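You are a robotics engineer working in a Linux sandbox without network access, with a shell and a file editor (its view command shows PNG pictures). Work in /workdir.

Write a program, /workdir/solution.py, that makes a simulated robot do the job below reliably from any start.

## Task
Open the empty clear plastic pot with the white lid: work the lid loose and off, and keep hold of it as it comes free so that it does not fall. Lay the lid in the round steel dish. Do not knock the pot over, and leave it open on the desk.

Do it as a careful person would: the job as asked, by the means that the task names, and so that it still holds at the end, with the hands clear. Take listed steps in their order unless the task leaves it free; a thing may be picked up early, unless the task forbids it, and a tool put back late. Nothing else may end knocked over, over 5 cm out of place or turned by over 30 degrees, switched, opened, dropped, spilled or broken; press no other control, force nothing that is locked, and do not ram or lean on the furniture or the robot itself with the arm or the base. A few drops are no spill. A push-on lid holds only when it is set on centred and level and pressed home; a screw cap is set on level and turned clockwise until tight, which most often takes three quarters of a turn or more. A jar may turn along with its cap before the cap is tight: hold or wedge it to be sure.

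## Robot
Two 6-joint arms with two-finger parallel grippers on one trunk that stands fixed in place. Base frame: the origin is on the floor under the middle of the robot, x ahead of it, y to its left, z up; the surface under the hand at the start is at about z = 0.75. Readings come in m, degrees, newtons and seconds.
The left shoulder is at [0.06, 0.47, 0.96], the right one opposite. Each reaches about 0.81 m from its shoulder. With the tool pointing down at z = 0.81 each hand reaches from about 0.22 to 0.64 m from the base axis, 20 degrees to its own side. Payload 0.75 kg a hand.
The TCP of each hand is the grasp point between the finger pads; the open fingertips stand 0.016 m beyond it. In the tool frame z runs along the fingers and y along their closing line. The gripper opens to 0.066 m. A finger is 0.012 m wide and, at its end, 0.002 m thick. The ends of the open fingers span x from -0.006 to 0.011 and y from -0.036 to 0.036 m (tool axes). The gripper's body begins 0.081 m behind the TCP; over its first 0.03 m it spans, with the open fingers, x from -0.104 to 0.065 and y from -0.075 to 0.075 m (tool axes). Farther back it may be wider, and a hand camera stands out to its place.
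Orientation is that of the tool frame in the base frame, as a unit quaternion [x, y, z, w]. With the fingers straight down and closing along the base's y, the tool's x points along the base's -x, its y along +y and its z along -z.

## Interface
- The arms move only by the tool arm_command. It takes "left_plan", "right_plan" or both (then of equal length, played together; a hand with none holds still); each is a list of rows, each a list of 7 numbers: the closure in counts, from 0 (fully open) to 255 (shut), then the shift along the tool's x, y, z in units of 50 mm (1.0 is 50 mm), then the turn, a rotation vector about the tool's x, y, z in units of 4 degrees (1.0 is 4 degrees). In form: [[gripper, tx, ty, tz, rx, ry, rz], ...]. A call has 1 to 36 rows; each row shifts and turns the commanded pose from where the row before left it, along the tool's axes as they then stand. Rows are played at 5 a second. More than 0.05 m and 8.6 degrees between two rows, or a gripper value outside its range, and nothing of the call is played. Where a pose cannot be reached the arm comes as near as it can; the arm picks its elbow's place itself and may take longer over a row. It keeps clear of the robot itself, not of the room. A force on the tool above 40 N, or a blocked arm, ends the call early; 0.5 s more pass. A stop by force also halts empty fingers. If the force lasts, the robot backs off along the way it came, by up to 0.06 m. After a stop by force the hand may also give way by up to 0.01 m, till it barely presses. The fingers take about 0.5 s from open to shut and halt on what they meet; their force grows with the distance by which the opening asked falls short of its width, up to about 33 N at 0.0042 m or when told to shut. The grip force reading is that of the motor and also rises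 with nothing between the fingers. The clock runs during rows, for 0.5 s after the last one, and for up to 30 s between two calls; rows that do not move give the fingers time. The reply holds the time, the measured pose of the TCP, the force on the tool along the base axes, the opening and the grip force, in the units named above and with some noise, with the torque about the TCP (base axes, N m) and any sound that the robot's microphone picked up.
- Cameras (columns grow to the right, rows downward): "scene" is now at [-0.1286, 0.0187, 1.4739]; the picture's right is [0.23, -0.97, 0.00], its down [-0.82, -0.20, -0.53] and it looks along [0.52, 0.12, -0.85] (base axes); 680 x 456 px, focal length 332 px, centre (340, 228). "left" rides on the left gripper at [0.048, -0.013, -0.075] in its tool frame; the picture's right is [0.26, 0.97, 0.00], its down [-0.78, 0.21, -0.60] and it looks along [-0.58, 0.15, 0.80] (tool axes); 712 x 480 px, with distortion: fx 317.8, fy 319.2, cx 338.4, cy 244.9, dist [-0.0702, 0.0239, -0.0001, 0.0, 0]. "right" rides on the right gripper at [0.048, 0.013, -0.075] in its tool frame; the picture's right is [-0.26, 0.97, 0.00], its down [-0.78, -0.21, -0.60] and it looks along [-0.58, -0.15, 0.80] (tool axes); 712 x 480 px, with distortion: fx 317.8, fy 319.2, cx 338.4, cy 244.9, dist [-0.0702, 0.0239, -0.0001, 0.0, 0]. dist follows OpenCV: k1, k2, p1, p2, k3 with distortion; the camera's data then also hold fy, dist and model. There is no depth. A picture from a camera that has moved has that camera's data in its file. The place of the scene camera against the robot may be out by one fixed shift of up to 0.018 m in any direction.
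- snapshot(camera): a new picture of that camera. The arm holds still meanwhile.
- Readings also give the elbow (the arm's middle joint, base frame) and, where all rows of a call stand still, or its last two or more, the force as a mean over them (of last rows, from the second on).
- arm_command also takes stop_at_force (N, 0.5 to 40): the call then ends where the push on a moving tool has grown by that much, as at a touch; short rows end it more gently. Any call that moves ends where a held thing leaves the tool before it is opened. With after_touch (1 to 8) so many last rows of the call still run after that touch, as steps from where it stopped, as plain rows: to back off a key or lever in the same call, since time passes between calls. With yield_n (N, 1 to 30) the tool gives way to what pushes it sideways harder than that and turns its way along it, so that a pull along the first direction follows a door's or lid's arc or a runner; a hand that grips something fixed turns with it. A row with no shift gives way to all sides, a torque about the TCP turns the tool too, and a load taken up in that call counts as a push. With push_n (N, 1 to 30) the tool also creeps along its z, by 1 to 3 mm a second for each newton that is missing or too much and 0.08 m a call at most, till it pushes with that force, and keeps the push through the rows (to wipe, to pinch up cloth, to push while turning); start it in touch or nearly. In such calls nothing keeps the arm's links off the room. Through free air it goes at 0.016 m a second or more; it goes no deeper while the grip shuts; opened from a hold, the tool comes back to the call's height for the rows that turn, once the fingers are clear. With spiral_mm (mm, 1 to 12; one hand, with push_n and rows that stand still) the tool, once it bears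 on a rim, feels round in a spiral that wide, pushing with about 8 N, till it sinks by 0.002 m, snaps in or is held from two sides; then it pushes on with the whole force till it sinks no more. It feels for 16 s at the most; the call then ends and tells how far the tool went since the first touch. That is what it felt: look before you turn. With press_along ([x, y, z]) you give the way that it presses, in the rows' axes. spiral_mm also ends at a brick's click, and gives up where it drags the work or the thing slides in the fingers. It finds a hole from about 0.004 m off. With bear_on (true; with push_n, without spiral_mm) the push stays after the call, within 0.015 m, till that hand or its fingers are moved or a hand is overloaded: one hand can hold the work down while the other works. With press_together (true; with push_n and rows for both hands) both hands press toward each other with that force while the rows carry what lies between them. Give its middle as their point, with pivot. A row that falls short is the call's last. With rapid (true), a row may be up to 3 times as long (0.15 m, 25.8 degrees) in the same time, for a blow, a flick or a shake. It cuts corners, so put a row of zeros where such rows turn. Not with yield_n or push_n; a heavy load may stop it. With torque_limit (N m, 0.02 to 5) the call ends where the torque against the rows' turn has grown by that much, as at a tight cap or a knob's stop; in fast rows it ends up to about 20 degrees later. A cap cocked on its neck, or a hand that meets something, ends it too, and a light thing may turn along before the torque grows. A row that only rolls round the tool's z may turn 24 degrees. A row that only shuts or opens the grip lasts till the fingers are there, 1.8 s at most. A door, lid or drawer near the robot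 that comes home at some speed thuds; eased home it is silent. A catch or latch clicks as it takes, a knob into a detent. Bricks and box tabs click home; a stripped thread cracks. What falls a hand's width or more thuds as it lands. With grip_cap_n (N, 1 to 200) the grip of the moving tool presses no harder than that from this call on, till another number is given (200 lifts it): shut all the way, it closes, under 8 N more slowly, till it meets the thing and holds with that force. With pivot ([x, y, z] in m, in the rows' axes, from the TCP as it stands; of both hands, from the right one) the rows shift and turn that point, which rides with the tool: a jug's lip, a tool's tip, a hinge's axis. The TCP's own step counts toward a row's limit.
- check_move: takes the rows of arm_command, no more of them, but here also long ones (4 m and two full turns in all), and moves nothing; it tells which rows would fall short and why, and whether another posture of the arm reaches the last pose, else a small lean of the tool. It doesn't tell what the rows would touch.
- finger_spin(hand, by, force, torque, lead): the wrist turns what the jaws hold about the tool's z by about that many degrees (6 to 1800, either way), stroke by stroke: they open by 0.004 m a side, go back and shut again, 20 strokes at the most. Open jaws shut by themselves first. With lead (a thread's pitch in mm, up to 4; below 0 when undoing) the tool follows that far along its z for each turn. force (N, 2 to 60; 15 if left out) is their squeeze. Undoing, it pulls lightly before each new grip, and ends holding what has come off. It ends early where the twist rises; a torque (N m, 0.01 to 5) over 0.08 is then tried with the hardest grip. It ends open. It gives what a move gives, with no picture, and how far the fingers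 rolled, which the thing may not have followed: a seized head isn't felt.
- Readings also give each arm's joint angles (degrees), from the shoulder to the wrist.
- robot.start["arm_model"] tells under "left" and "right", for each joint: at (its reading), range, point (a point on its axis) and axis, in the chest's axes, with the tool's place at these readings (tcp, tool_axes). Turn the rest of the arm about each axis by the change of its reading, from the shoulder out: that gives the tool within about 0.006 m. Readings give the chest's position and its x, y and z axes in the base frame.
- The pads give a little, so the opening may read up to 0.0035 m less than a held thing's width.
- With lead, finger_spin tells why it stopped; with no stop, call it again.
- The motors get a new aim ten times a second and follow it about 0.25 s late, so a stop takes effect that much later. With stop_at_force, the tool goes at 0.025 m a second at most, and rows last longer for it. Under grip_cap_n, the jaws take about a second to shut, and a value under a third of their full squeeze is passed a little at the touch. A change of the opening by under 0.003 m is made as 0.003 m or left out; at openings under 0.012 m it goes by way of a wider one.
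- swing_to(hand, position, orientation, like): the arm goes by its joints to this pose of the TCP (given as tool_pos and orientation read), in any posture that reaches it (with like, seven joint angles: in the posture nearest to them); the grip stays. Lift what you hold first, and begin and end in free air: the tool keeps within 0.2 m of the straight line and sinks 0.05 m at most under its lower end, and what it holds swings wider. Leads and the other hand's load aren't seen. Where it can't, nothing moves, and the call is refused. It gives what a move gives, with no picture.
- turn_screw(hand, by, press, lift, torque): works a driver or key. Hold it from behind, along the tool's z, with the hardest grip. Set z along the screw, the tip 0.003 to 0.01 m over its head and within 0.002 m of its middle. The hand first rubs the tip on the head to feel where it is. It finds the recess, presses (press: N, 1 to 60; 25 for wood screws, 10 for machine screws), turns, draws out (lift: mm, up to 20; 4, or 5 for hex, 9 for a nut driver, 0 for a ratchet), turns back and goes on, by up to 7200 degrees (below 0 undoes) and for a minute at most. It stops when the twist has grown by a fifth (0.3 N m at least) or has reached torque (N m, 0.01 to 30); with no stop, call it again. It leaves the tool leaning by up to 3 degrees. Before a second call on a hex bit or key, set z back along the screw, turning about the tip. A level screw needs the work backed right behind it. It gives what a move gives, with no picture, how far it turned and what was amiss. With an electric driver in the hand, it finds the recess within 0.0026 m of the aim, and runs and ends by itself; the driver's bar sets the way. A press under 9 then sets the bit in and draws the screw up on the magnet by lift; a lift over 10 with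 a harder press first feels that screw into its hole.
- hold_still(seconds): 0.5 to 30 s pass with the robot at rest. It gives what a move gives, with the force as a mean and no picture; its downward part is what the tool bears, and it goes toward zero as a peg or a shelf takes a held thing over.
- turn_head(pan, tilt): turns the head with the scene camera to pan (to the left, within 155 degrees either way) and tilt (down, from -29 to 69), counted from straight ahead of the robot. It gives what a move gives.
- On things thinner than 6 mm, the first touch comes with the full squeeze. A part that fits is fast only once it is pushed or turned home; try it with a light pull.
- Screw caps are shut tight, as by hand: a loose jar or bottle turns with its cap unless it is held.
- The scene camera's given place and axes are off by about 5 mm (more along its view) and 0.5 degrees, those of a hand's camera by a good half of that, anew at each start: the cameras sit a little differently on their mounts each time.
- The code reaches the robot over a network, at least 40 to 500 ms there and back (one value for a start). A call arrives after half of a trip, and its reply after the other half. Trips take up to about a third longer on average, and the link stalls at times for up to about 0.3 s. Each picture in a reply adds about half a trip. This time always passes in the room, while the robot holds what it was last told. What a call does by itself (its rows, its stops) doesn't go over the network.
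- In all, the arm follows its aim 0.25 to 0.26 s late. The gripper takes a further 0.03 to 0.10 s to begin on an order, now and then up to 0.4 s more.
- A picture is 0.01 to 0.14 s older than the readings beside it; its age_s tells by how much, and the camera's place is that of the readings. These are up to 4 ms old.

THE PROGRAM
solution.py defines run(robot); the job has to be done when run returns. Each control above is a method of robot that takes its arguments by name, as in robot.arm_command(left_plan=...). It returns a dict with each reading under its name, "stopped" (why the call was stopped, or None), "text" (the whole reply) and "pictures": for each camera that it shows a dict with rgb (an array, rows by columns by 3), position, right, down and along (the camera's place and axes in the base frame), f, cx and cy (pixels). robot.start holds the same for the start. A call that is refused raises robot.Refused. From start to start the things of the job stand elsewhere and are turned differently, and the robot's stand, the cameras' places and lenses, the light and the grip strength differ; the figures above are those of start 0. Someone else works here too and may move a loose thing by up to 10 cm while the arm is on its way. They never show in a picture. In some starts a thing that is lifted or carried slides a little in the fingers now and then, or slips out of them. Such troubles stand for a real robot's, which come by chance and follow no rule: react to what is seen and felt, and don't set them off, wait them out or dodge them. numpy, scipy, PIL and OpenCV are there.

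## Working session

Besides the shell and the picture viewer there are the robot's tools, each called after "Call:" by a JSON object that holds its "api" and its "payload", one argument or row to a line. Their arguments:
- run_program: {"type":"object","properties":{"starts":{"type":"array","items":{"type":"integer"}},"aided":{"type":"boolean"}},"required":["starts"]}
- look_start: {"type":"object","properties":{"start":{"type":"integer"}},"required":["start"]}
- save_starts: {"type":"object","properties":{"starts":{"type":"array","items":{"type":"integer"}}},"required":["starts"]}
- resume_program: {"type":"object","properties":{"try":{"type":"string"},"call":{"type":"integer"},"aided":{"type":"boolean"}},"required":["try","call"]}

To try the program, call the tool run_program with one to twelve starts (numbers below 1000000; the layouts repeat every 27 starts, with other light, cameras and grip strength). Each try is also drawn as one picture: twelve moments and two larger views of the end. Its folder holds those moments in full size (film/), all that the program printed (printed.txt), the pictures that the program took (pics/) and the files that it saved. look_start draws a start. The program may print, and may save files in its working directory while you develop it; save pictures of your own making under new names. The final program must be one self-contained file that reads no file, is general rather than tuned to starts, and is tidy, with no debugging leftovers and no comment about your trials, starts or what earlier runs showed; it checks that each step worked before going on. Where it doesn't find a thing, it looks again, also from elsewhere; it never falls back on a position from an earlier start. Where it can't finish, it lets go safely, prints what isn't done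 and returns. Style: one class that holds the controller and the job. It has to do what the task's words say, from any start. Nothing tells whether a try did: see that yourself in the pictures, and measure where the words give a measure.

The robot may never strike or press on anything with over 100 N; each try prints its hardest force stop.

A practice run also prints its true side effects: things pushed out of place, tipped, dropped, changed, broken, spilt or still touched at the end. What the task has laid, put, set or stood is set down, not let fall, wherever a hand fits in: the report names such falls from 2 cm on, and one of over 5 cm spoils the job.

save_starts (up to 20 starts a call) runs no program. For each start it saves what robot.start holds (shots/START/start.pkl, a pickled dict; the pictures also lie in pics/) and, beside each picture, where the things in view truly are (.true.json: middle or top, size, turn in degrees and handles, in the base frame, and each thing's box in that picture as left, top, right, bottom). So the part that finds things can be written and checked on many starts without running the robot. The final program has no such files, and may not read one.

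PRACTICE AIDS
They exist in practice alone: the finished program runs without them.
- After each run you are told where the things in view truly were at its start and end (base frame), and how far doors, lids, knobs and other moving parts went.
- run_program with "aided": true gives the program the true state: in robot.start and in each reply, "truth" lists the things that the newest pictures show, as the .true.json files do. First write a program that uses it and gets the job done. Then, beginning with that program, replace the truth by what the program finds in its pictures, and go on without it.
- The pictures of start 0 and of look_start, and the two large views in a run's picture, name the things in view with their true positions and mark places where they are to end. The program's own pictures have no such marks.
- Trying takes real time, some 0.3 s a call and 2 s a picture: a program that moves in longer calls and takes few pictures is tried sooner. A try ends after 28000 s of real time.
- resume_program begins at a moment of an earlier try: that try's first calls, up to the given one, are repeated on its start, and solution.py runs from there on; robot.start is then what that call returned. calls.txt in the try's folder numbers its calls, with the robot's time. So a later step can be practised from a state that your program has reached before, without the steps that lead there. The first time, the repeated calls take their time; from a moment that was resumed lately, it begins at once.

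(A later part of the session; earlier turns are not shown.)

View /tmp/m0.png

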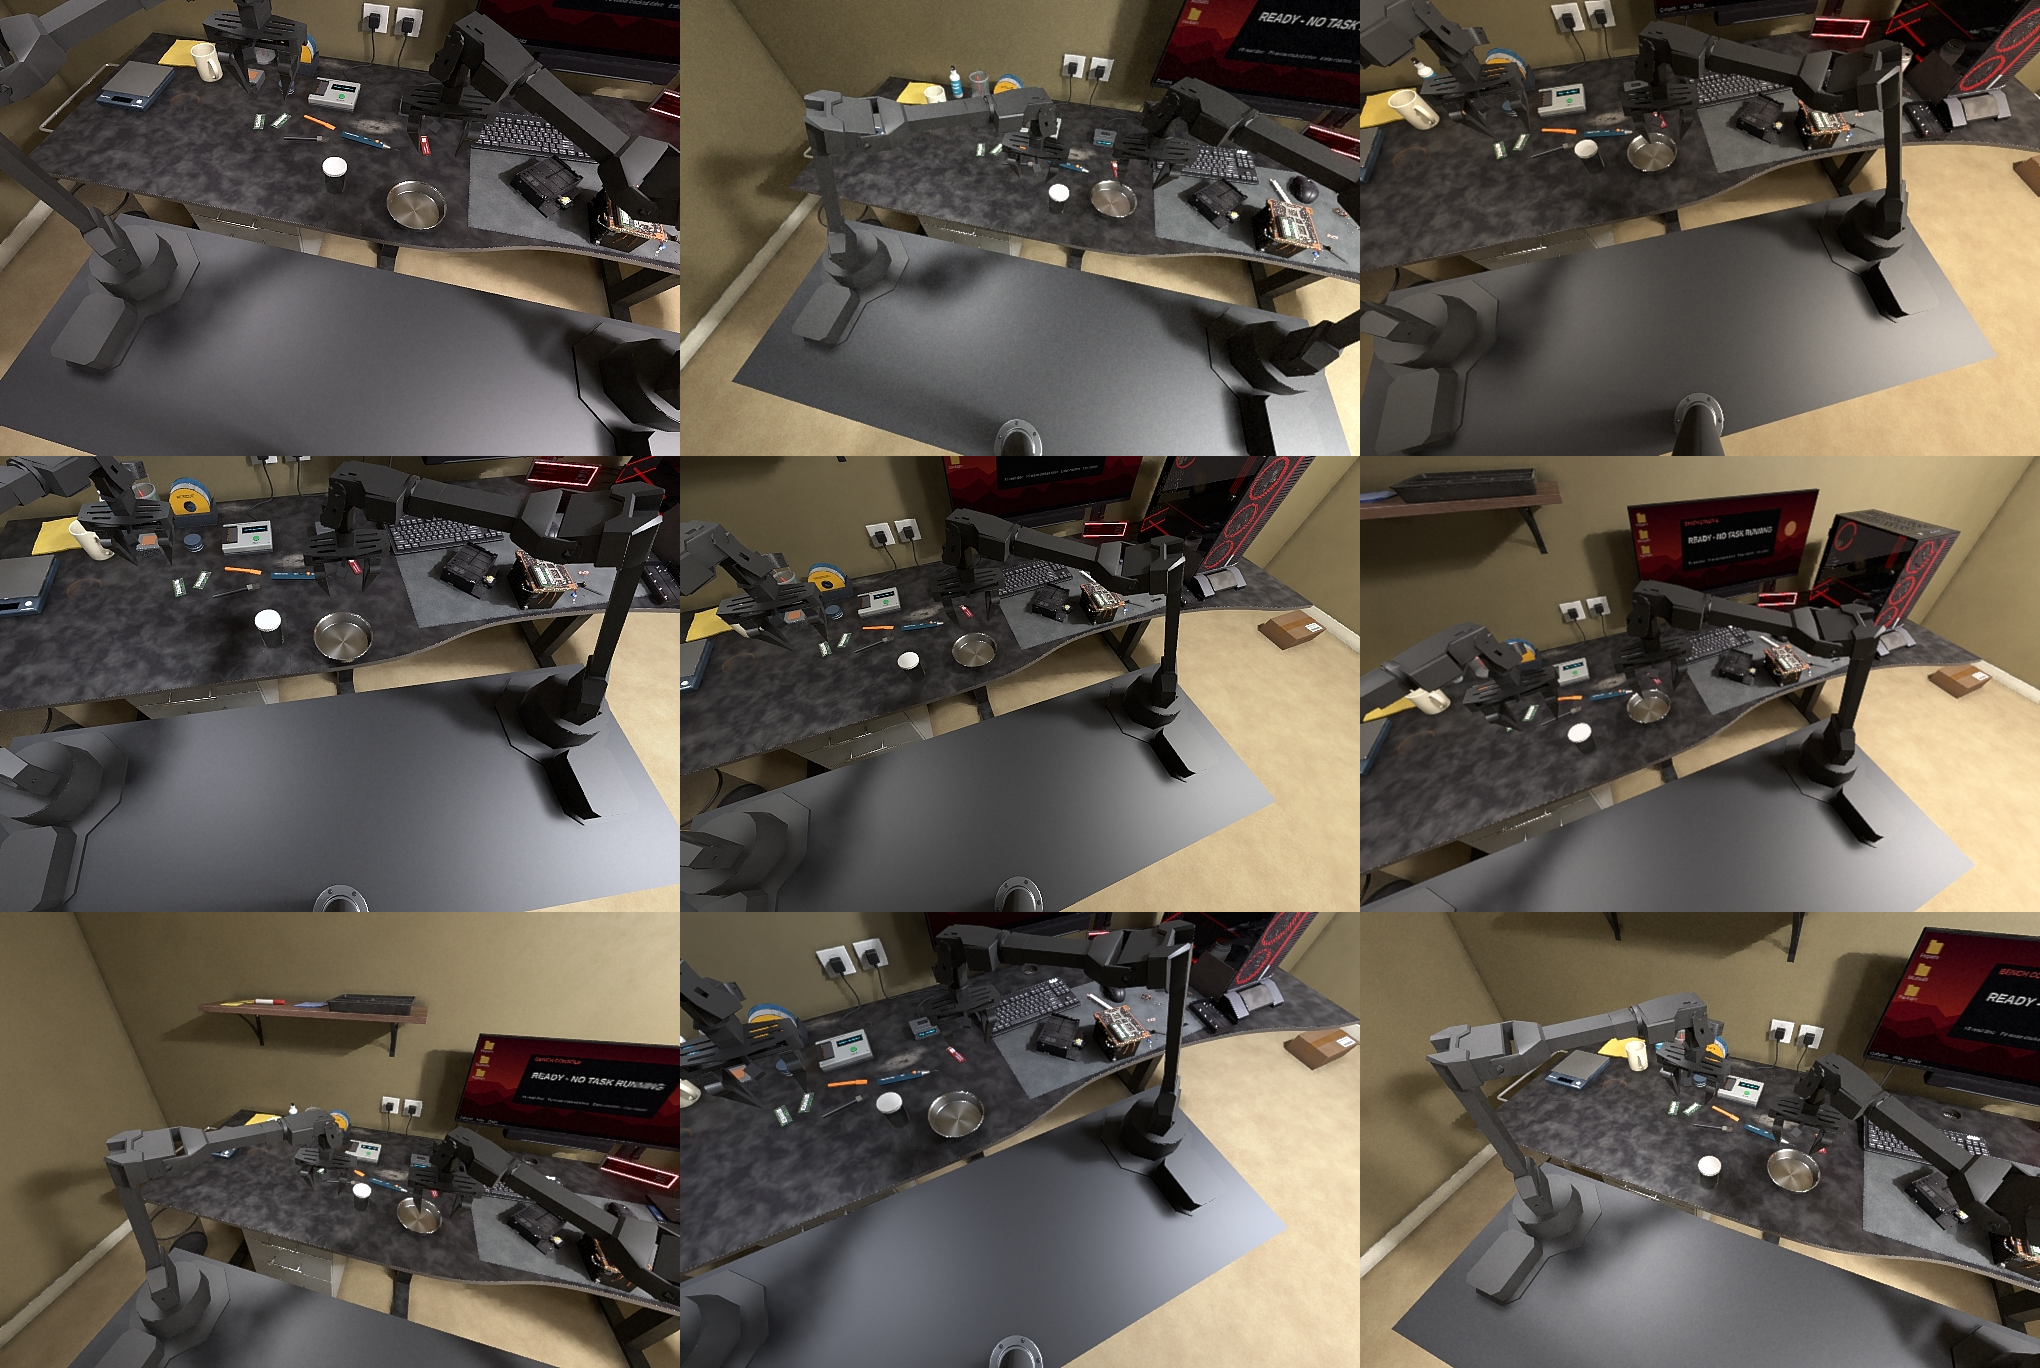

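View /tmp/m1.png

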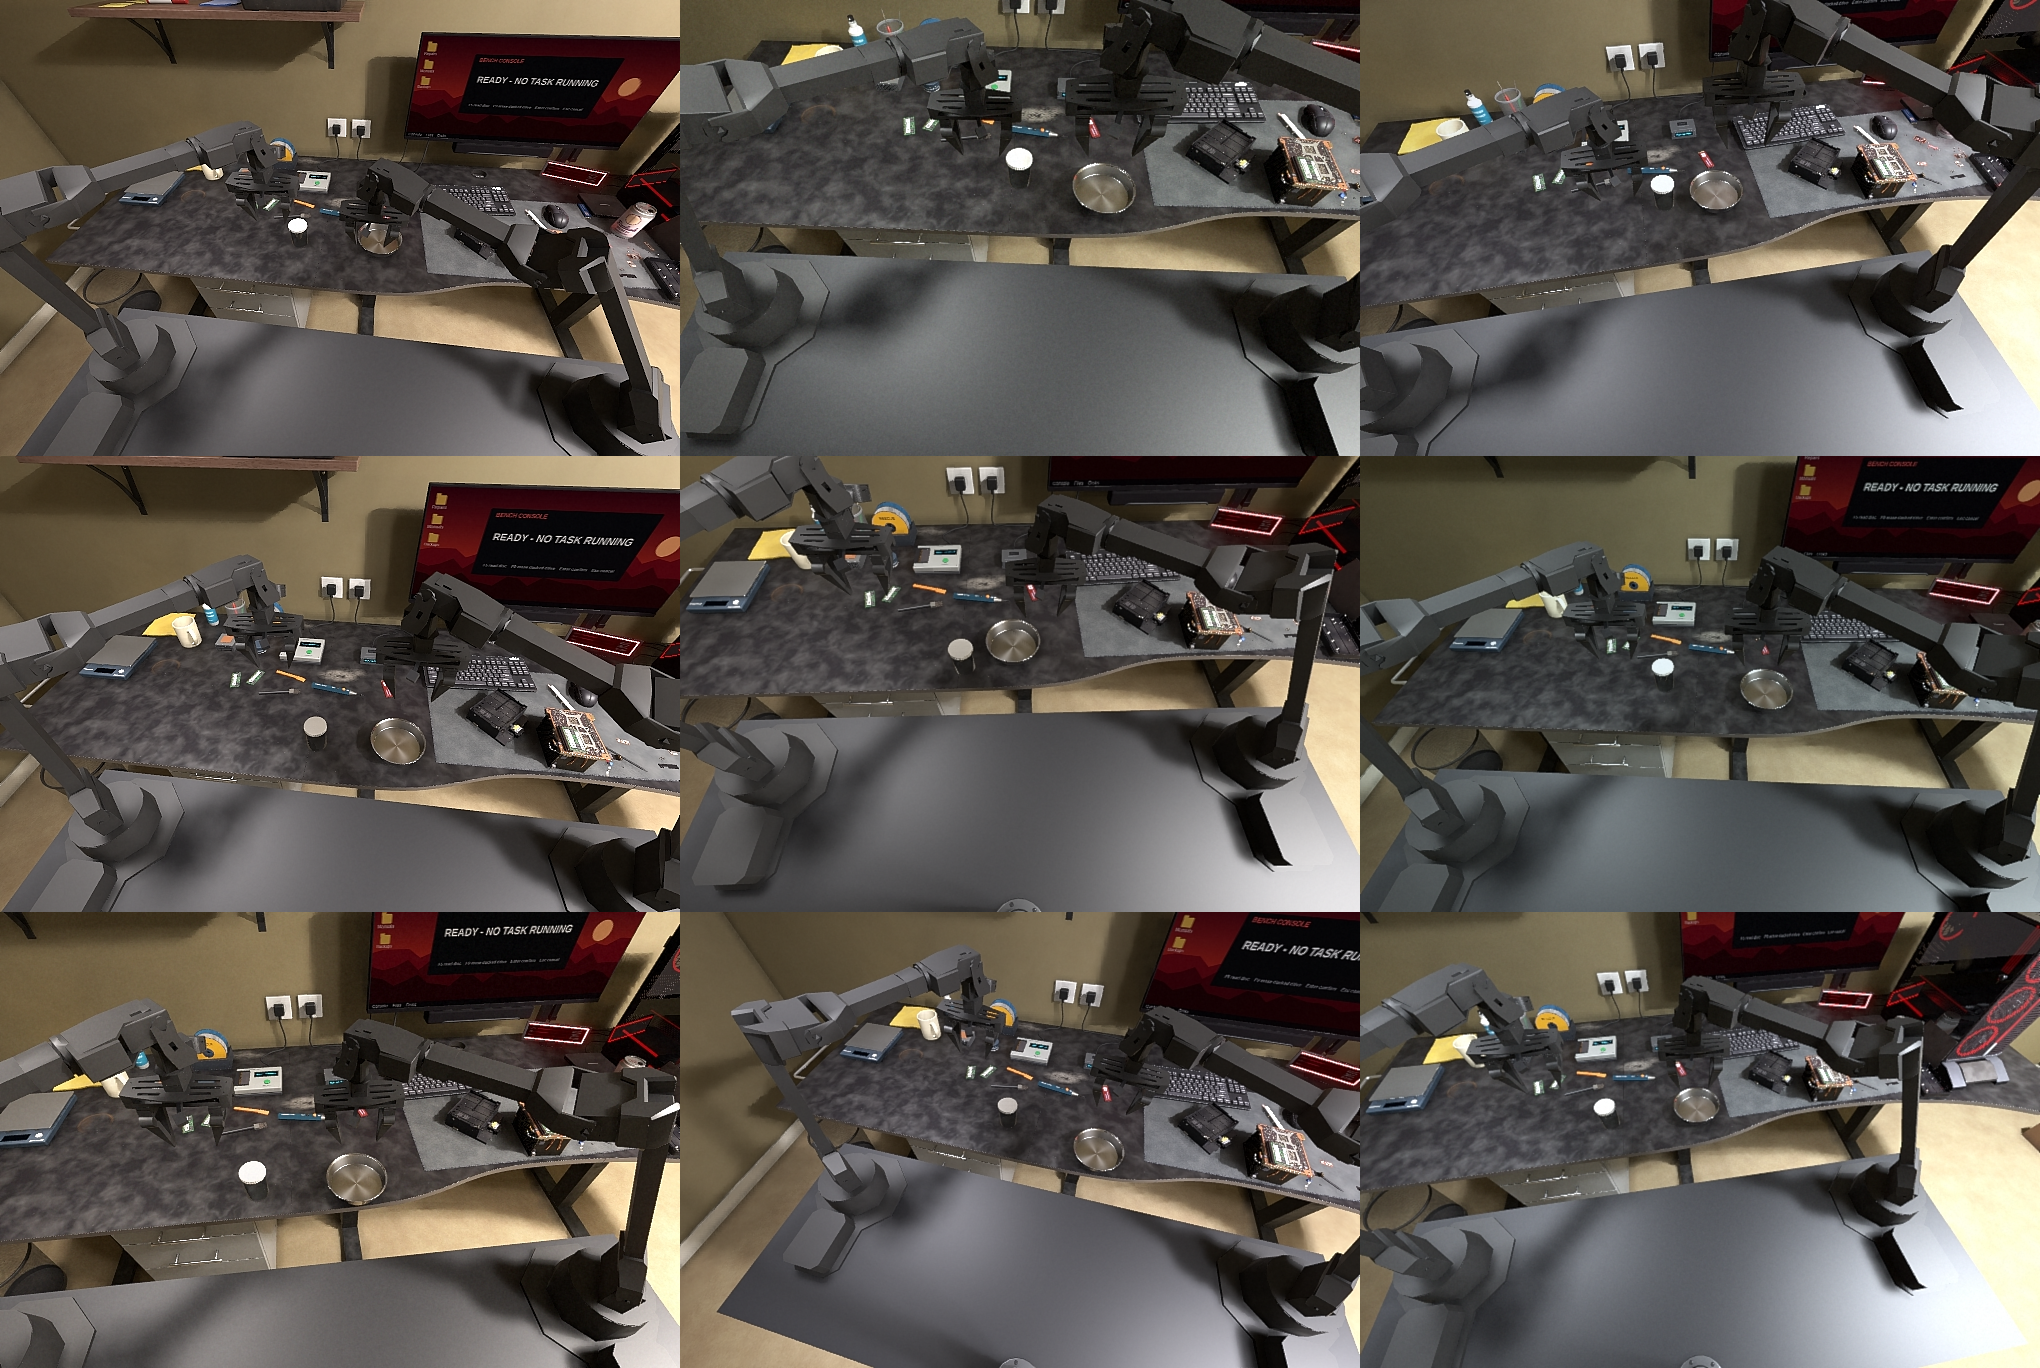

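```bash
mkdir -p /workdir/dev; cd /workdir; cat > dev/lib.py <<'EOF'
import numpy as np, cv2, pickle
from scipy.spatial.transform import Rotation as Rot
np.set_printoptions(precision=4, suppress=True, linewidth=200)

def tool_axes(yaw, pitch):
    a, p = np.radians([yaw, pitch])
    z = np.array([np.cos(a)*np.cos(p), np.sin(a)*np.cos(p), -np.sin(p)])
    y = np.array([-np.sin(a), np.cos(a), 0])
    return np.column_stack([np.cross(y, z), y, z])

class B:
    def __init__(s, robot):
        s.r = robot; s.last = robot.start; s.n = 0
        s.cmd = {h: s.pose(h) for h in ('left', 'right')}
        s.grip = {'left': 0, 'right': 0}
    def pose(s, h):
        return np.array(s.last[h+'_tool_pos']), Rot.from_quat(s.last[h+'_orientation']).as_matrix()
    def rows(s, h, p, R, step=0.03, ang=7.0, n=None):
        p0, R0 = s.cmd[h]
        rv = Rot.from_matrix(R0.T @ R).as_rotvec()
        if n is None:
            n = int(max(1, np.ceil(np.linalg.norm(p-p0)/step), np.ceil(np.degrees(np.linalg.norm(rv))/ang)))
        out = []
        for i in range(n):
            Ri = R0 @ Rot.from_rotvec(rv*i/n).as_matrix()
            out.append([s.grip[h], *(Ri.T @ (p-p0)/n/0.05), *(np.degrees(rv)/n/4)])
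        s.cmd[h] = (np.array(p, float), R)
        return [[float(v) for v in r] for r in out]
    def move(s, h, p, R=None, step=0.03, ang=7.0, still=0, **kw):
        R = s.cmd[h][1] if R is None else R
        rows = s.rows(h, np.array(p, float), R, step, ang) + [[s.grip[h], 0, 0, 0, 0, 0, 0]]*still
        for i in range(0, len(rows), 36):
            s.last = s.r.arm_command(**{h+'_plan': rows[i:i+36]}, **kw)
        s.rep(h)
    def rep(s, h, tag=''):
        p, R = s.pose(h); pc, Rc = s.cmd[h]; L = s.last
        print(tag, h, 't', L['clock'], 'p', p, 'err mm', ((p-pc)*1000).round(1), 'rot', np.degrees(Rot.from_matrix(R @ Rc.T).as_rotvec()).round(1),
              'F', L[h+'_contact_force'], 'op', L[h+'_opening'], L[h+'_grip_force'], 'q', L[h+'_joint angles'], L['stopped'])
    def snap(s, cam, tag=''):
        r = s.r.snapshot(camera=cam); s.n += 1
        pickle.dump(r, open(f'snap{s.n:02d}_{cam}{tag}.pkl', 'wb'))
        return r
    def truth(s, r, name):
        for t in r['truth']:
            if t['name'] == name: return t
EOF
cat > dev/e1.py <<'EOF'
def run(robot):
    b = B(robot)
    print(robot.start.keys()); print(robot.start['truth'])
    for i in range(3):
        b.move('left', b.cmd['left'][0])
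    print(b.last['text']); print(b.last.keys(), b.last['pictures'].keys())
    b.move('left', [0.30, 0.20, 1.0], tool_axes(-45, 60))
    b.move('left', b.cmd['left'][0])
    b.move('left', b.cmd['left'][0])
    b.move('left', [0.38, 0.12, 0.98], tool_axes(-48, 20))
    b.move('left', b.cmd['left'][0])
    b.move('right', [0.25, -0.08, 0.93], tool_axes(75, 25))
    b.move('right', b.cmd['right'][0])
    r = b.snap('right'); print(r['text']); print(r.keys())
    b.snap('left')
    r = robot.turn_head(pan=0, tilt=50); print(r['text'], r['pictures'].keys())
    b.snap('scene')
    for i in range(5):
        b.move('left', b.cmd['left'][0] + [0, 0.002, 0])
    for i in range(6):
        b.move('left', b.cmd['left'][0] - [0, 0.002, 0])
    for i in range(6):
        b.move('left', b.cmd['left'][0] + [0, 0, 0.002])
    for i in range(8):
        b.move('left', b.cmd['left'][0] - [0, 0, 0.002])
    print(robot.check_move(right_plan=[[0,0,0,1,0,0,0]]*8))
EOF
cat dev/lib.py dev/e1.py > solution.py
```

```text
(no output)
```

Call:
{"api": "run_program", "payload": {
  "starts": [0],
  "aided": true
}}

```text
start 0: the program ran to its end; ended at 36 s after 40 calls; force stops 0; side effects: none; picture: runs/003_start0/film.png
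truly, at the start (base frame, m): cotton bud pot middle [0.434, 0.16, 0.791], turned -126.0 degrees; dish top [0.396, -0.06, 0.764], turned 78.0 degrees; steel parts dish middle [0.396, -0.06, 0.771], turned 78.0 degrees; bud pot lid middle [0.434, 0.16, 0.831], turned -126.0 degrees; screwdriver bit middle [0.607, 0.023, 0.759], turned to 0.0 degrees (shut 0.0, open 360.0); red solid state drive middle [0.65, -0.065, 0.753], turned 104.0 degrees; electric screwdriver middle [0.621, 0.109, 0.759], turned -99.0 degrees; dust brush middle [0.592, 0.286, 0.755], turned -79.0 degrees; control key middle [0.685, -0.216, 0.77], slid to -0.0 (shut 0.0, open 0.003)
truly, at the end (base frame, m): cotton bud pot middle [0.434, 0.16, 0.791], turned -126.0 degrees; dish top [0.396, -0.06, 0.764], turned 78.0 degrees; bud pot lid middle [0.434, 0.16, 0.831], turned -126.0 degrees; steel parts dish middle [0.396, -0.06, 0.771], turned 78.0 degrees; unscrew key middle [0.619, 0.097, 0.77], slid to -0.0 (shut 0.0, open 0.002); tighten key middle [0.615, 0.076, 0.77], slid to -0.0 (shut 0.0, open 0.002); electric screwdriver middle [0.621, 0.109, 0.759], turned -99.0 degrees; dust brush middle [0.592, 0.286, 0.755], turned -79.0 degrees; screwdriver bit middle [0.607, 0.023, 0.759], turned to 0.0 degrees (shut 0.0, open 360.0); paste spreader middle [0.675, 0.27, 0.754], turned -106.0 degrees; red solid state drive middle [0.65, -0.065, 0.753], turned 104.0 degrees; aerial lead middle [0.406, -0.48, 0.83], turned to -0.1 degrees (shut -60.0, open 60.0); short flex cable middle [0.421, -0.478, 0.84], turned to -0.0 degrees (shut -60.0, open 60.0)
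truly, parts that move: screwdriver bit turns from 0 (shut) to 360 (open) degrees: 0 at the start, 0 to 0 on the way, 0 at the end; control key slides from 0 (shut) to 3 (open) mm: -0 at the start, -0 to -0 on the way, -0 at the end; aerial lead turns from -60 (shut) to 60 (open) degrees: -0.1 at the start, -0.1 to -0.1 on the way, -0.1 at the end; short flex cable turns from -60 (shut) to 60 (open) degrees: -0 at the start, -0 to -0 on the way, -0 at the end; unscrew key slides from 0 (shut) to 2 (open) mm: -0 at the start, -0 to -0 on the way, -0 at the end; tighten key slides from 0 (shut) to 2 (open) mm: -0 at the start, -0 to -0 on the way, -0 at the end
9.8  0.9] F [-1.8, -3.3, 6.1] op 0.066 0.1 q [48.3, -8.3, 0.0, 131.2, -33.1, 1.9, 33.8] None
{'stopped': None, 'text': 'right hand would fall short: row 7, 8 (row 7: joint 2 at its end (1 is at the shoulder); short by 0.003 m and 0.0 degrees; no clear posture reaches the last pose from here)', 'right hand would fall short': 'row 7, 8 (row 7: joint 2 at its end (1 is at the shoulder); short by 0.003 m and 0.0 degrees; no clear posture reaches the last pose from here)', 'truth': [{'name': 'cotton bud pot', 'centre': [0.434, 0.16, 0.791], 'size': [0.056, 0.056, 0.082], 'yaw': -126.0, 'tilt': 0, 'foot_top_z': [0.75, 0.832]}, {'name': 'dish', 'top': [0.396, -0.06, 0.764], 'size': [0.094, 0.094], 'yaw': 78.0}, {'name': 'bud pot lid', 'centre': [0.434, 0.16, 0.831], 'size': [0.062, 0.061, 0.009], 'yaw': -126.0, 'tilt': 0, 'foot_top_z': [0.826, 0.835]}, {'name': 'steel parts dish', 'centre': [0.396, -0.06, 0.771], 'size': [0.15, 0.146, 0.042], 'yaw': 78.0, 'tilt': 0, 'foot_top_z': [0.75, 0.792]}, {'name': 'unscrew key', 'centre': [0.619, 0.097, 0.77], 'handles': [[0.619, 0.097, 0.772]], 'moves': 'slides', 'axis': [0.0, 0.0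, -1.0], 'now': -0.0, 'shut_open': [0.0, 0.002]}, {'name': 'tighten key', 'centre': [0.615, 0.076, 0.77], 'handles': [[0.615, 0.076, 0.772]], 'moves': 'slides', 'axis': [0.0, 0.0, -1.0], 'now': -0.0, 'shut_open': [0.0, 0.002]}, {'name': 'electric screwdriver', 'centre': [0.621, 0.109, 0.759], 'size': [0.152, 0.021, 0.018], 'yaw': -99.0, 'tilt': 0, 'foot_top_z': [0.75, 0.768]}, {'name': 'dust brush', 'centre': [0.592, 0.286, 0.755], 'size': [0.138, 0.02, 0.01], 'yaw': -79.0, 'tilt': 0, 'foot_top_z': [0.75, 0.76]}, {'name': 'screwdriver bit', 'centre': [0.607, 0.023, 0.759], 'moves': 'turns', 'axis': [0.16, 0.99, 0.0], 'pivot': [0.609, 0.034, 0.759], 'now': 0.0, 'shut_open': [0.0, 360.0]}, {'name': 'paste spreader', 'centre': [0.675, 0.27, 0.754], 'size': [0.11, 0.014, 0.007], 'yaw': -106.0, 'tilt': 0, 'foot_top_z': [0.75, 0.757]}, {'name': 'red solid state drive', 'centre': [0.65, -0.065, 0.753], 'size': [0.022, 0.006, 0.08], 'yaw': 104.0, 'tilt': 90, 'foot_top_z': [0.75, 0.756]}, {'name': 'aerial lead', 'centre': [0.406, -0.48, 0.83], 'moves': 'turns', 'axis': [1.0, -0.09, 0.0], 'pivot': [0.4, -0.503, 0.825], 'now': -0.1, 'shut_open': [-60.0, 60.0]}, {'name': 'short flex cable', 'centre': [0.421, -0.478, 0.84], 'moves': 'turns', 'axis': [1.0, -0.09, 0.0], 'pivot': [0.419, -0.487, 0.838], 'now': -0.0, 'shut_open': [-60.0, 60.0]}], 'pictures': {}}
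```

```bash
cd /workdir; ls -R runs/003_start0 | head -60; cut -c1-260 runs/003_start0/printed.txt; head -20 runs/003_start0/calls.txt | cut -c1-200
```

```text
runs/003_start0:
calls.txt
film
film.png
pics
printed.txt
snap01_right.pkl
snap02_left.pkl
snap03_scene.pkl
solution.py

runs/003_start0/film:
00_0s.png
01_6s.png
02_6s.png
03_12s.png
04_15s.png
05_20s.png
06_20s.png
07_25s.png
08_30s.png
09_35s.png
10_35s.png
11_36s.png

runs/003_start0/pics:
000_left.json
000_left.png
000_right.json
000_right.png
000_scene.json
000_scene.png
013_right.json
013_right.png
014_left.json
014_left.png
016_scene.json
016_scene.png
dict_keys(['stopped', 'text', 'clock', 'left_tool_pos', 'left_orientation', 'left_contact_force', 'left_ft_torque', 'left_opening', 'left_grip_force', 'left_joint angles', 'left_elbow', 'right_tool_pos', 'right_orientation', 'right_contact_force', 'right_ft_to
[{'name': 'cotton bud pot', 'centre': [0.434, 0.16, 0.791], 'size': [0.056, 0.056, 0.082], 'yaw': -126.0, 'tilt': 0, 'foot_top_z': [0.75, 0.832]}, {'name': 'dish', 'top': [0.396, -0.06, 0.764], 'size': [0.094, 0.094], 'yaw': 78.0}, {'name': 'steel parts dish',
 left t 0.8 p [0.3331 0.2534 1.114 ] err mm [-0.2 -0.2  0. ] rot [ 0.1 -0.  -0. ] F [2.6, -2.0, 2.6] op 0.066 0.1 q [38.4, -0.8, 0.0, 80.6, 0.0, 100.8, 38.3] None
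 left t 1.7 p [0.3331 0.2535 1.114 ] err mm [-0.2 -0.1  0. ] rot [ 0.1 -0.  -0. ] F [0.1, -2.7, 0.2] op 0.066 0.0 q [38.4, -0.8, 0.0, 80.7, 0.0, 100.8, 38.3] None
 left t 2.5 p [0.3331 0.2535 1.1139] err mm [-0.2 -0.1 -0.1] rot [ 0.1 -0.  -0. ] F [0.2, -1.4, 1.6] op 0.066 0.1 q [38.4, -0.8, 0.0, 80.7, 0.0, 100.8, 38.3] None
clock: 2.5
left_tool_pos: [0.3331, 0.2535, 1.1139]
left_orientation: [0.001, 1.0, 0.004, -0.004]
left_contact_force: [0.2, -1.4, 1.6]
left_mean force: [0.66, -1.59, 1.25]
left_ft_torque: [0.18, 0.03, 0.06]
left_opening: 0.066
left_grip_force: 0.1
left_joint angles: [38.4, -0.8, 0.0, 80.7, 0.0, 100.8, 38.3]
left_elbow: [0.1029, 0.436, 1.261]
right_tool_pos: [0.35, -0.0534, 1.0282]
right_orientation: [0.0, 1.0, -0.004, -0.004]
right_contact_force: [-6.5, -8.7, -5.1]
right_mean force: [-6.59, -9.18, -5.96]
right_ft_torque: [0.16, -0.23, -0.01]
right_opening: 0.066
right_grip_force: 0.0
right_joint angles: [55.1, 33.2, 0.0, 47.3, 0.1, 100.2, 55.0]
right_elbow: [0.182, -0.294, 1.179]
left joints allow a turn about the tool's z of: [210.0, -130.0]
chest position: [-0.0001, 0.0, 0.9601]
chest axes: [[1.0, 0.0, 0.0], [0.0, 1.0, 0.0], [0.0, 0.0, 1.0]]
head pan, tilt: [13.4, 57.8]
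dict_keys(['stopped', 'text', 'clock', 'left_tool_pos', 'left_orientation', 'left_contact_force', 'left_mean force', 'left_ft_torque', 'left_opening', 'left_grip_force', 'left_joint angles', 'left_elbow', 'right_tool_pos', 'right_orientation', 'right_contact_f
 left t 4.8 p [0.3024 0.2017 0.9949] err mm [ 2.4  1.7 -5.1] rot [0.8 0.4 0.5] F [9.9, -9.8, 1.8] op 0.066 0.0 q [49.3, -14.9, 0.0, 123.5, -3.9, 42.4, 7.0] None
 left t 5.6 p [0.3017 0.2015 0.9944] err mm [ 1.7  1.5 -5.6] rot [0.6 0.3 0.5] F [7.7, -6.9, 0.0] op 0.066 0.1 q [49.4, -15.0, 0.0, 123.8, -3.9, 42.2, 6.9] None
 left t 6.4 p [0.3016 0.2015 0.9944] err mm [ 1.6  1.5 -5.6] rot [0.6 0.3 0.5] F [8.1, -7.3, 0.1] op 0.066 0.1 q [49.4, -15.0, 0.0, 123.8, -3.9, 42.1, 6.9] None
 left t 8.0 p [0.352  0.1501 0.9934] err mm [-28.   30.1  13.4] rot [10.5  9.8  1. ] F [0.2, -2.6, 8.0] op 0.066 0.1 q [48.0, -8.6, 0.0, 130.6, -17.1, 2.6, 17.7] None
 left t 8.8 p [0.352  0.1503 0.9931] err mm [-28.   30.3  13.1] rot [10.6  9.7  1. ] F [-0.4, -1.5, 7.1] op 0.066 0.1 q [48.0, -8.6, 0.0, 130.6, -17.7, 2.5, 18.2] None
 right t 12.1 p [ 0.2736 -0.072   0.9483] err mm [23.6  8.  18.3] rot [-11.5  13.2 -15.8] F [6.5, 13.0, -3.5] op 0.066 0.1 q [60.4, 0.4, 0.0, 127.0, 44.9, 4.4, -37.5] None
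 right t 12.9 p [ 0.2735 -0.0722  0.9482] err mm [23.5  7.8 18.2] rot [-11.3  13.5 -16. ] F [5.6, 12.5, -3.4] op 0.066 0.0 q [60.4, 0.3, 0.0, 127.1, 45.9, 4.3, -38.3] None
taken
dict_keys(['stopped', 'text', 'taken', 'truth', 'pictures'])
clock: 14.6
left_tool_pos: [0.352, 0.1511, 0.9918]
left_orientation: [0.353, 0.812, -0.184, 0.427]
left_contact_force: [-1.7, -0.4, 3.9]
left_ft_torque: [0.18, 0.16, 0.08]
left_opening: 0.066
left_grip_force: 0.1
left_joint angles: [47.9, -8.5, 0.0, 130.8, -20.9, 2.5, 21.4]
left_elbow: [0.07, 0.459, 1.266]
right_tool_pos: [0.2735, -0.0725, 0.9483]
right_orientation: [-0.413, 0.808, 0.254, 0.334]
right_contact_force: [5.6, 11.9, -3.1]
right_ft_torque: [-0.2, 0.29, 0.26]
right_opening: 0.066
right_grip_force: 0.0
right_joint angles: [60.4, 0.3, 0.0, 127.1, 45.9, 4.3, -38.3]
right_elbow: [0.0897, -0.4171, 1.26]
chest position: [-0.0001, 0.0, 0.9601]
chest axes: [[1.0, 0.0, 0.0], [0.0, 1.0, 0.0], [0.0, 0.0, 1.0]]
head pan, tilt: [-0.1, 49.9] dict_keys([])
 left t 15.6 p [0.3515 0.1515 0.9907] err mm [-28.5  29.5  10.7] rot [10.9  9.9  1.1] F [2.6, -4.8, 4.9] op 0.066 0.0 q [47.9, -8.5, 0.0, 131.0, -21.2, 2.5, 21.6] None
 left t 16.5 p [0.3509 0.1529 0.9884] err mm [-29.1  28.9   8.4] rot [11.1 10.1  1.2] F [4.2, -6.6, 3.2] op 0.066 0.0 q [47.9, -8.5, 0.0, 131.3, -21.0, 2.4, 21.5] None
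 left t 17.3 p [0.3511 0.1541 0.9872] err mm [-28.9  28.1   7.2] rot [11.3 10.2  1.3] F [4.8, -8.8, 2.5] op 0.066 0.1 q [47.7, -8.5, 0.0, 131.4, -19.5, 2.4, 19.8] None
 left t 18.1 p [0.3508 0.1555 0.9851] err mm [-29.2  27.5   5.1] rot [11.4 10.4  1.3] F [6.5, -9.4, 1.0] op 0.066 0.0 q [47.6, -8.5, 0.0, 131.7, -18.4, 2.4, 18.7] None
 left t 19.0 p [0.3509 0.1573 0.9835] err mm [-29.1  27.3   3.5] rot [11.7 10.5  1.2] F [8.5, -9.9, 0.2] op 0.066 0.0 q [47.4, -8.5, 0.0, 132.0, -15.9, 2.4, 16.0] None
 left t 19.9 p [0.3506 0.1574 0.9833] err mm [-29.4  29.4   3.3] rot [11.6 10.6  1.3] F [7.4, -8.3, -1.9] op 0.066 0.1 q [47.4, -8.5, 0.0, 132.0, -14.0, 2.4, 14.3] None
 left t 20.7 p [0.3505 0.1573 0.9833] err mm [-29.5  31.3   3.3] rot [11.6 10.6  1.3] F [0.7, -1.4, -3.5] op 0.066 0.0 q [47.4, -8.5, 0.0, 132.0, -13.3, 2.4, 13.6] None
 left t 21.5 p [0.3503 0.1568 0.9834] err mm [-29.7  32.8   3.4] rot [11.6 10.5  1.1] F [-1.9, 4.8, -4.4] op 0.066 0.0 q [47.4, -8.5, 0.0, 132.0, -13.6, 2.4, 13.9] None
 left t 22.4 p [0.3496 0.1556 0.9842] err mm [-30.4  33.6   4.2] rot [11.5 10.6  1.1] F [-2.8, 8.2, -5.3] op 0.066 0.1 q [47.6, -8.5, 0.0, 131.9, -15.2, 2.4, 15.6] None
 left t 23.2 p [0.3493 0.1539 0.9861] err mm [-30.7  33.9   6.1] rot [11.2 10.5  1.1] F [-6.1, 9.2, -3.0] op 0.066 0.0 q [47.9, -8.5, 0.0, 131.7, -17.9, 2.4, 18.6] None
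 left t 24.1 p [0.3497 0.1529 0.9876] err mm [-30.3  34.9   7.6] rot [11.  10.3  1.2] F [-6.6, 10.0, -3.5] op 0.066 0.1 q [48.0, -8.5, 0.0, 131.4, -19.7, 2.4, 20.4] None
 left t 24.9 p [0.3499 0.1517 0.989 ] err mm [-30.1  33.7   7. ] rot [11.1 10.2  1.1] F [-6.6, 10.1, -2.7] op 0.066 0.0 q [48.1, -8.5, 0.0, 131.1, -22.4, 2.8, 23.1] None
 left t 25.7 p [0.3513 0.1507 0.9916] err mm [-28.7  32.7   7.6] rot [11.  10.2  1.4] F [-6.7, 10.8, -3.5] op 0.066 0.0 q [48.2, -8.5, 0.0, 130.6, -23.4, 3.2, 24.2] None
 left t 26.6 p [0.3516 0.1497 0.9932] err mm [-28.4  31.7   7.2] rot [10.9 10.1  1.3] F [-6.9, 10.8, -2.8] op 0.066 0.0 q [48.3, -8.5, 0.0, 130.3, -23.4, 3.4, 24.3] None
 left t 27.4 p [0.352  0.1492 0.9941] err mm [-28.   31.2   6.1] rot [11.1 10.2  1.4] F [-6.5, 9.4, -3.3] op 0.066 0.0 q [48.4, -8.5, 0.0, 130.0, -22.3, 3.9, 23.2] None
 left t 28.3 p [0.3516 0.1488 0.9942] err mm [-28.4  30.8   4.2] rot [11.3 10.3  1.4] F [-5.6, 8.5, -5.0] op 0.066 0.0 q [48.5, -8.5, 0.0, 129.8, -20.7, 4.4, 21.7] None
 left t 29.1 p [0.3519 0.1481 0.9956] err mm [-28.1  30.1   3.6] rot [11.4 10.4  1.3] F [-4.1, 7.0, -5.7] op 0.066 0.1 q [48.5, -8.5, 0.0, 129.3, -17.6, 5.0, 18.5] None
 left t 30.0 p [0.3523 0.1476 0.9962] err mm [-27.7  29.6   6.2] rot [11.4 10.4  1.4] F [-0.7, 1.5, 1.0] op 0.066 0.0 q [48.5, -8.5, 0.0, 129.3, -18.0, 4.9, 18.9] None
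 left t 30.8 p [0.3523 0.1469 0.9971] err mm [-27.7  28.9   9.1] rot [11.2 10.1  1.2] F [0.5, -1.6, 3.6] op 0.066 0.1 q [48.5, -8.5, 0.0, 129.3, -18.3, 4.5, 19.1] None
 left t 31.6 p [0.3525 0.1465 0.9976] err mm [-27.5  28.5  11.6] rot [10.9  9.9  1.2] F [1.4, -4.2, 5.9] op 0.066 0.0 q [48.5, -8.5, 0.0, 129.4, -20.1, 4.1, 20.9] None
 left t 32.5 p [0.3518 0.147  0.9959] err mm [-28.2  29.   11.9] rot [10.8  9.8  1. ] F [0.6, -4.2, 4.6] op 0.066 0.1 q [48.5, -8.5, 0.0, 129.8, -21.3, 3.5, 22.1] None
 left t 33.3 p [0.3513 0.1479 0.9945] err mm [-28.7  29.9  12.5] rot [10.6  9.9  1.1] F [-0.7, -3.1, 6.1] op 0.066 0.0 q [48.5, -8.5, 0.0, 130.2, -23.4, 3.1, 24.2] None
 left t 34.1 p [0.3508 0.1481 0.9938] err mm [-29.2  30.1  13.8] rot [10.6  9.7  1.1] F [-1.4, -3.0, 5.9] op 0.066 0.1 q [48.5, -8.5, 0.0, 130.4, -25.6, 2.8, 26.4] None
 left t 35.0 p [0.3506 0.1485 0.9919] err mm [-29.4  30.5  13.9] rot [10.5  9.8  1. ] F [-1.7, -2.8, 6.0] op 0.066 0.1 q [48.5, -8.4, 0.0, 130.7, -29.4, 2.4, 30.3] None
 left t 35.8 p [0.35   0.1494 0.9896] err mm [-30.   31.4  13.6] rot [10.6  9.8  0.9] F [-1.8, -3.3, 6.1] op 0.066 0.1 q [48.3, -8.3, 0.0, 131.2, -33.1, 1.9, 33.8] None
{'stopped': None, 'text': 'right hand would fall short: row 7, 8 (row 7: joint 2 at its end (1 is at the shoulder); short by 0.003 m and 0.0 degrees; no clear posture reaches the last pose from here)', 'right hand would fall short': 'row 7, 8 (row 7: joint 2 a
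1 0.8 s arm_command
2 1.7 s arm_command
3 2.5 s arm_command
4 4.8 s arm_command
5 5.6 s arm_command
6 6.4 s arm_command
7 8.0 s arm_command
8 8.8 s arm_command
9 12.1 s arm_command
10 12.9 s arm_command
11 13.0 s snapshot
12 13.2 s snapshot
13 14.6 s turn_head
14 14.7 s snapshot
15 15.6 s arm_command
16 16.5 s arm_command
17 17.3 s arm_command
18 18.1 s arm_command
19 19.0 s arm_command
20 19.9 s arm_command
```

View /workdir/runs/003_start0/film.png

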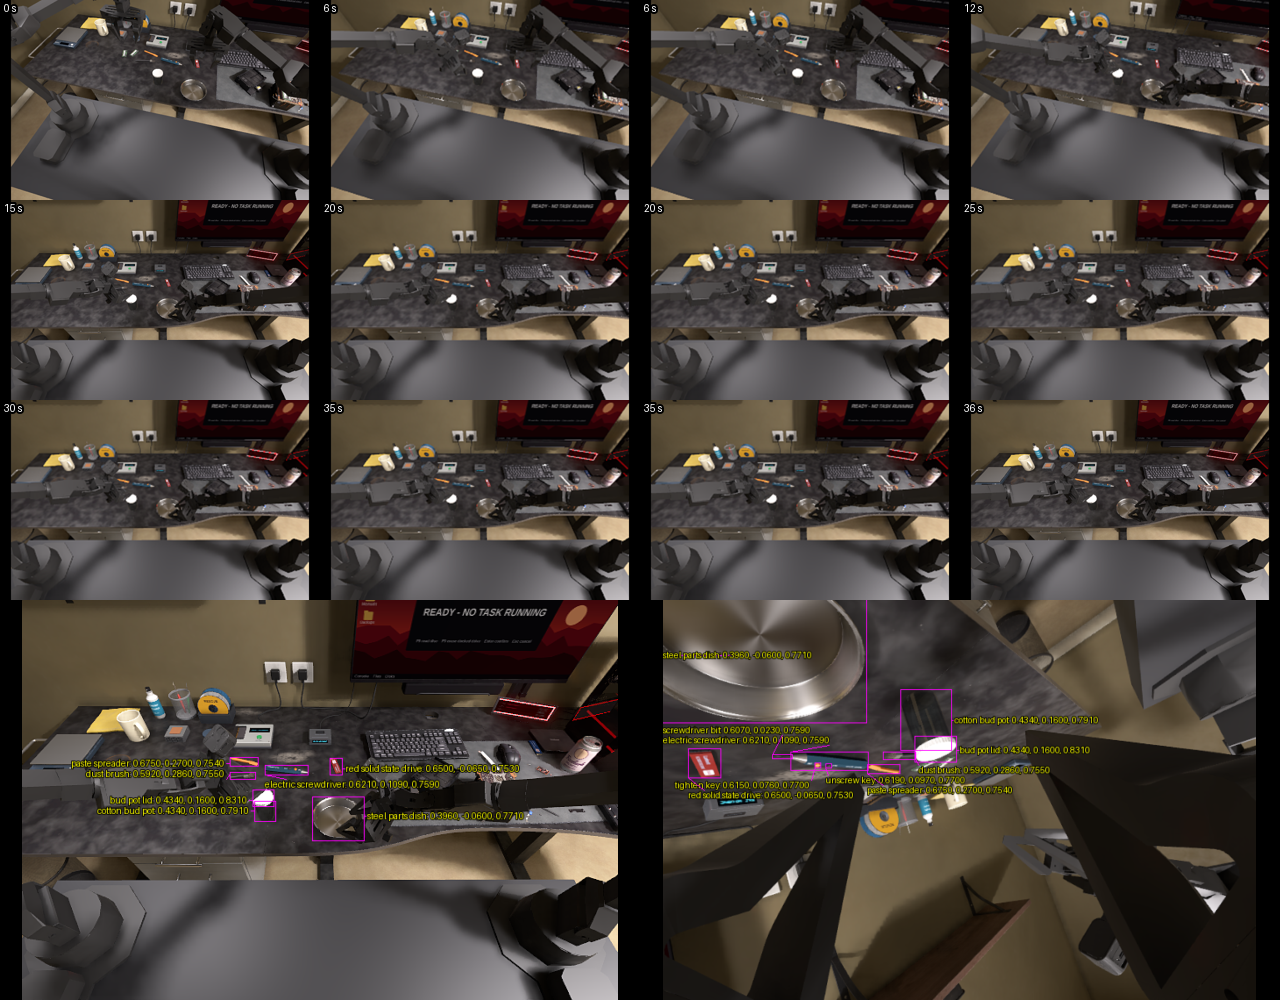

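```bash
cd /workdir; python3 -c "
from PIL import Image
import numpy as np
d='runs/003_start0/pics/'
def g(im): return Image.fromarray((255*(np.array(im)/255.)**0.6).astype('uint8'))
M=Image.new('RGB',(1424,480+600))
M.paste(g(Image.open(d+'013_right.png').rotate(180)),(0,0));M.paste(g(Image.open(d+'014_left.png').rotate(180)),(712,0))
M.paste(g(Image.open(d+'016_scene.png').crop((130,130,486,280)).resize((1424,600),Image.BICUBIC)),(0,480))
M.save('/tmp/a.png')"
```

```text
(no output)
```

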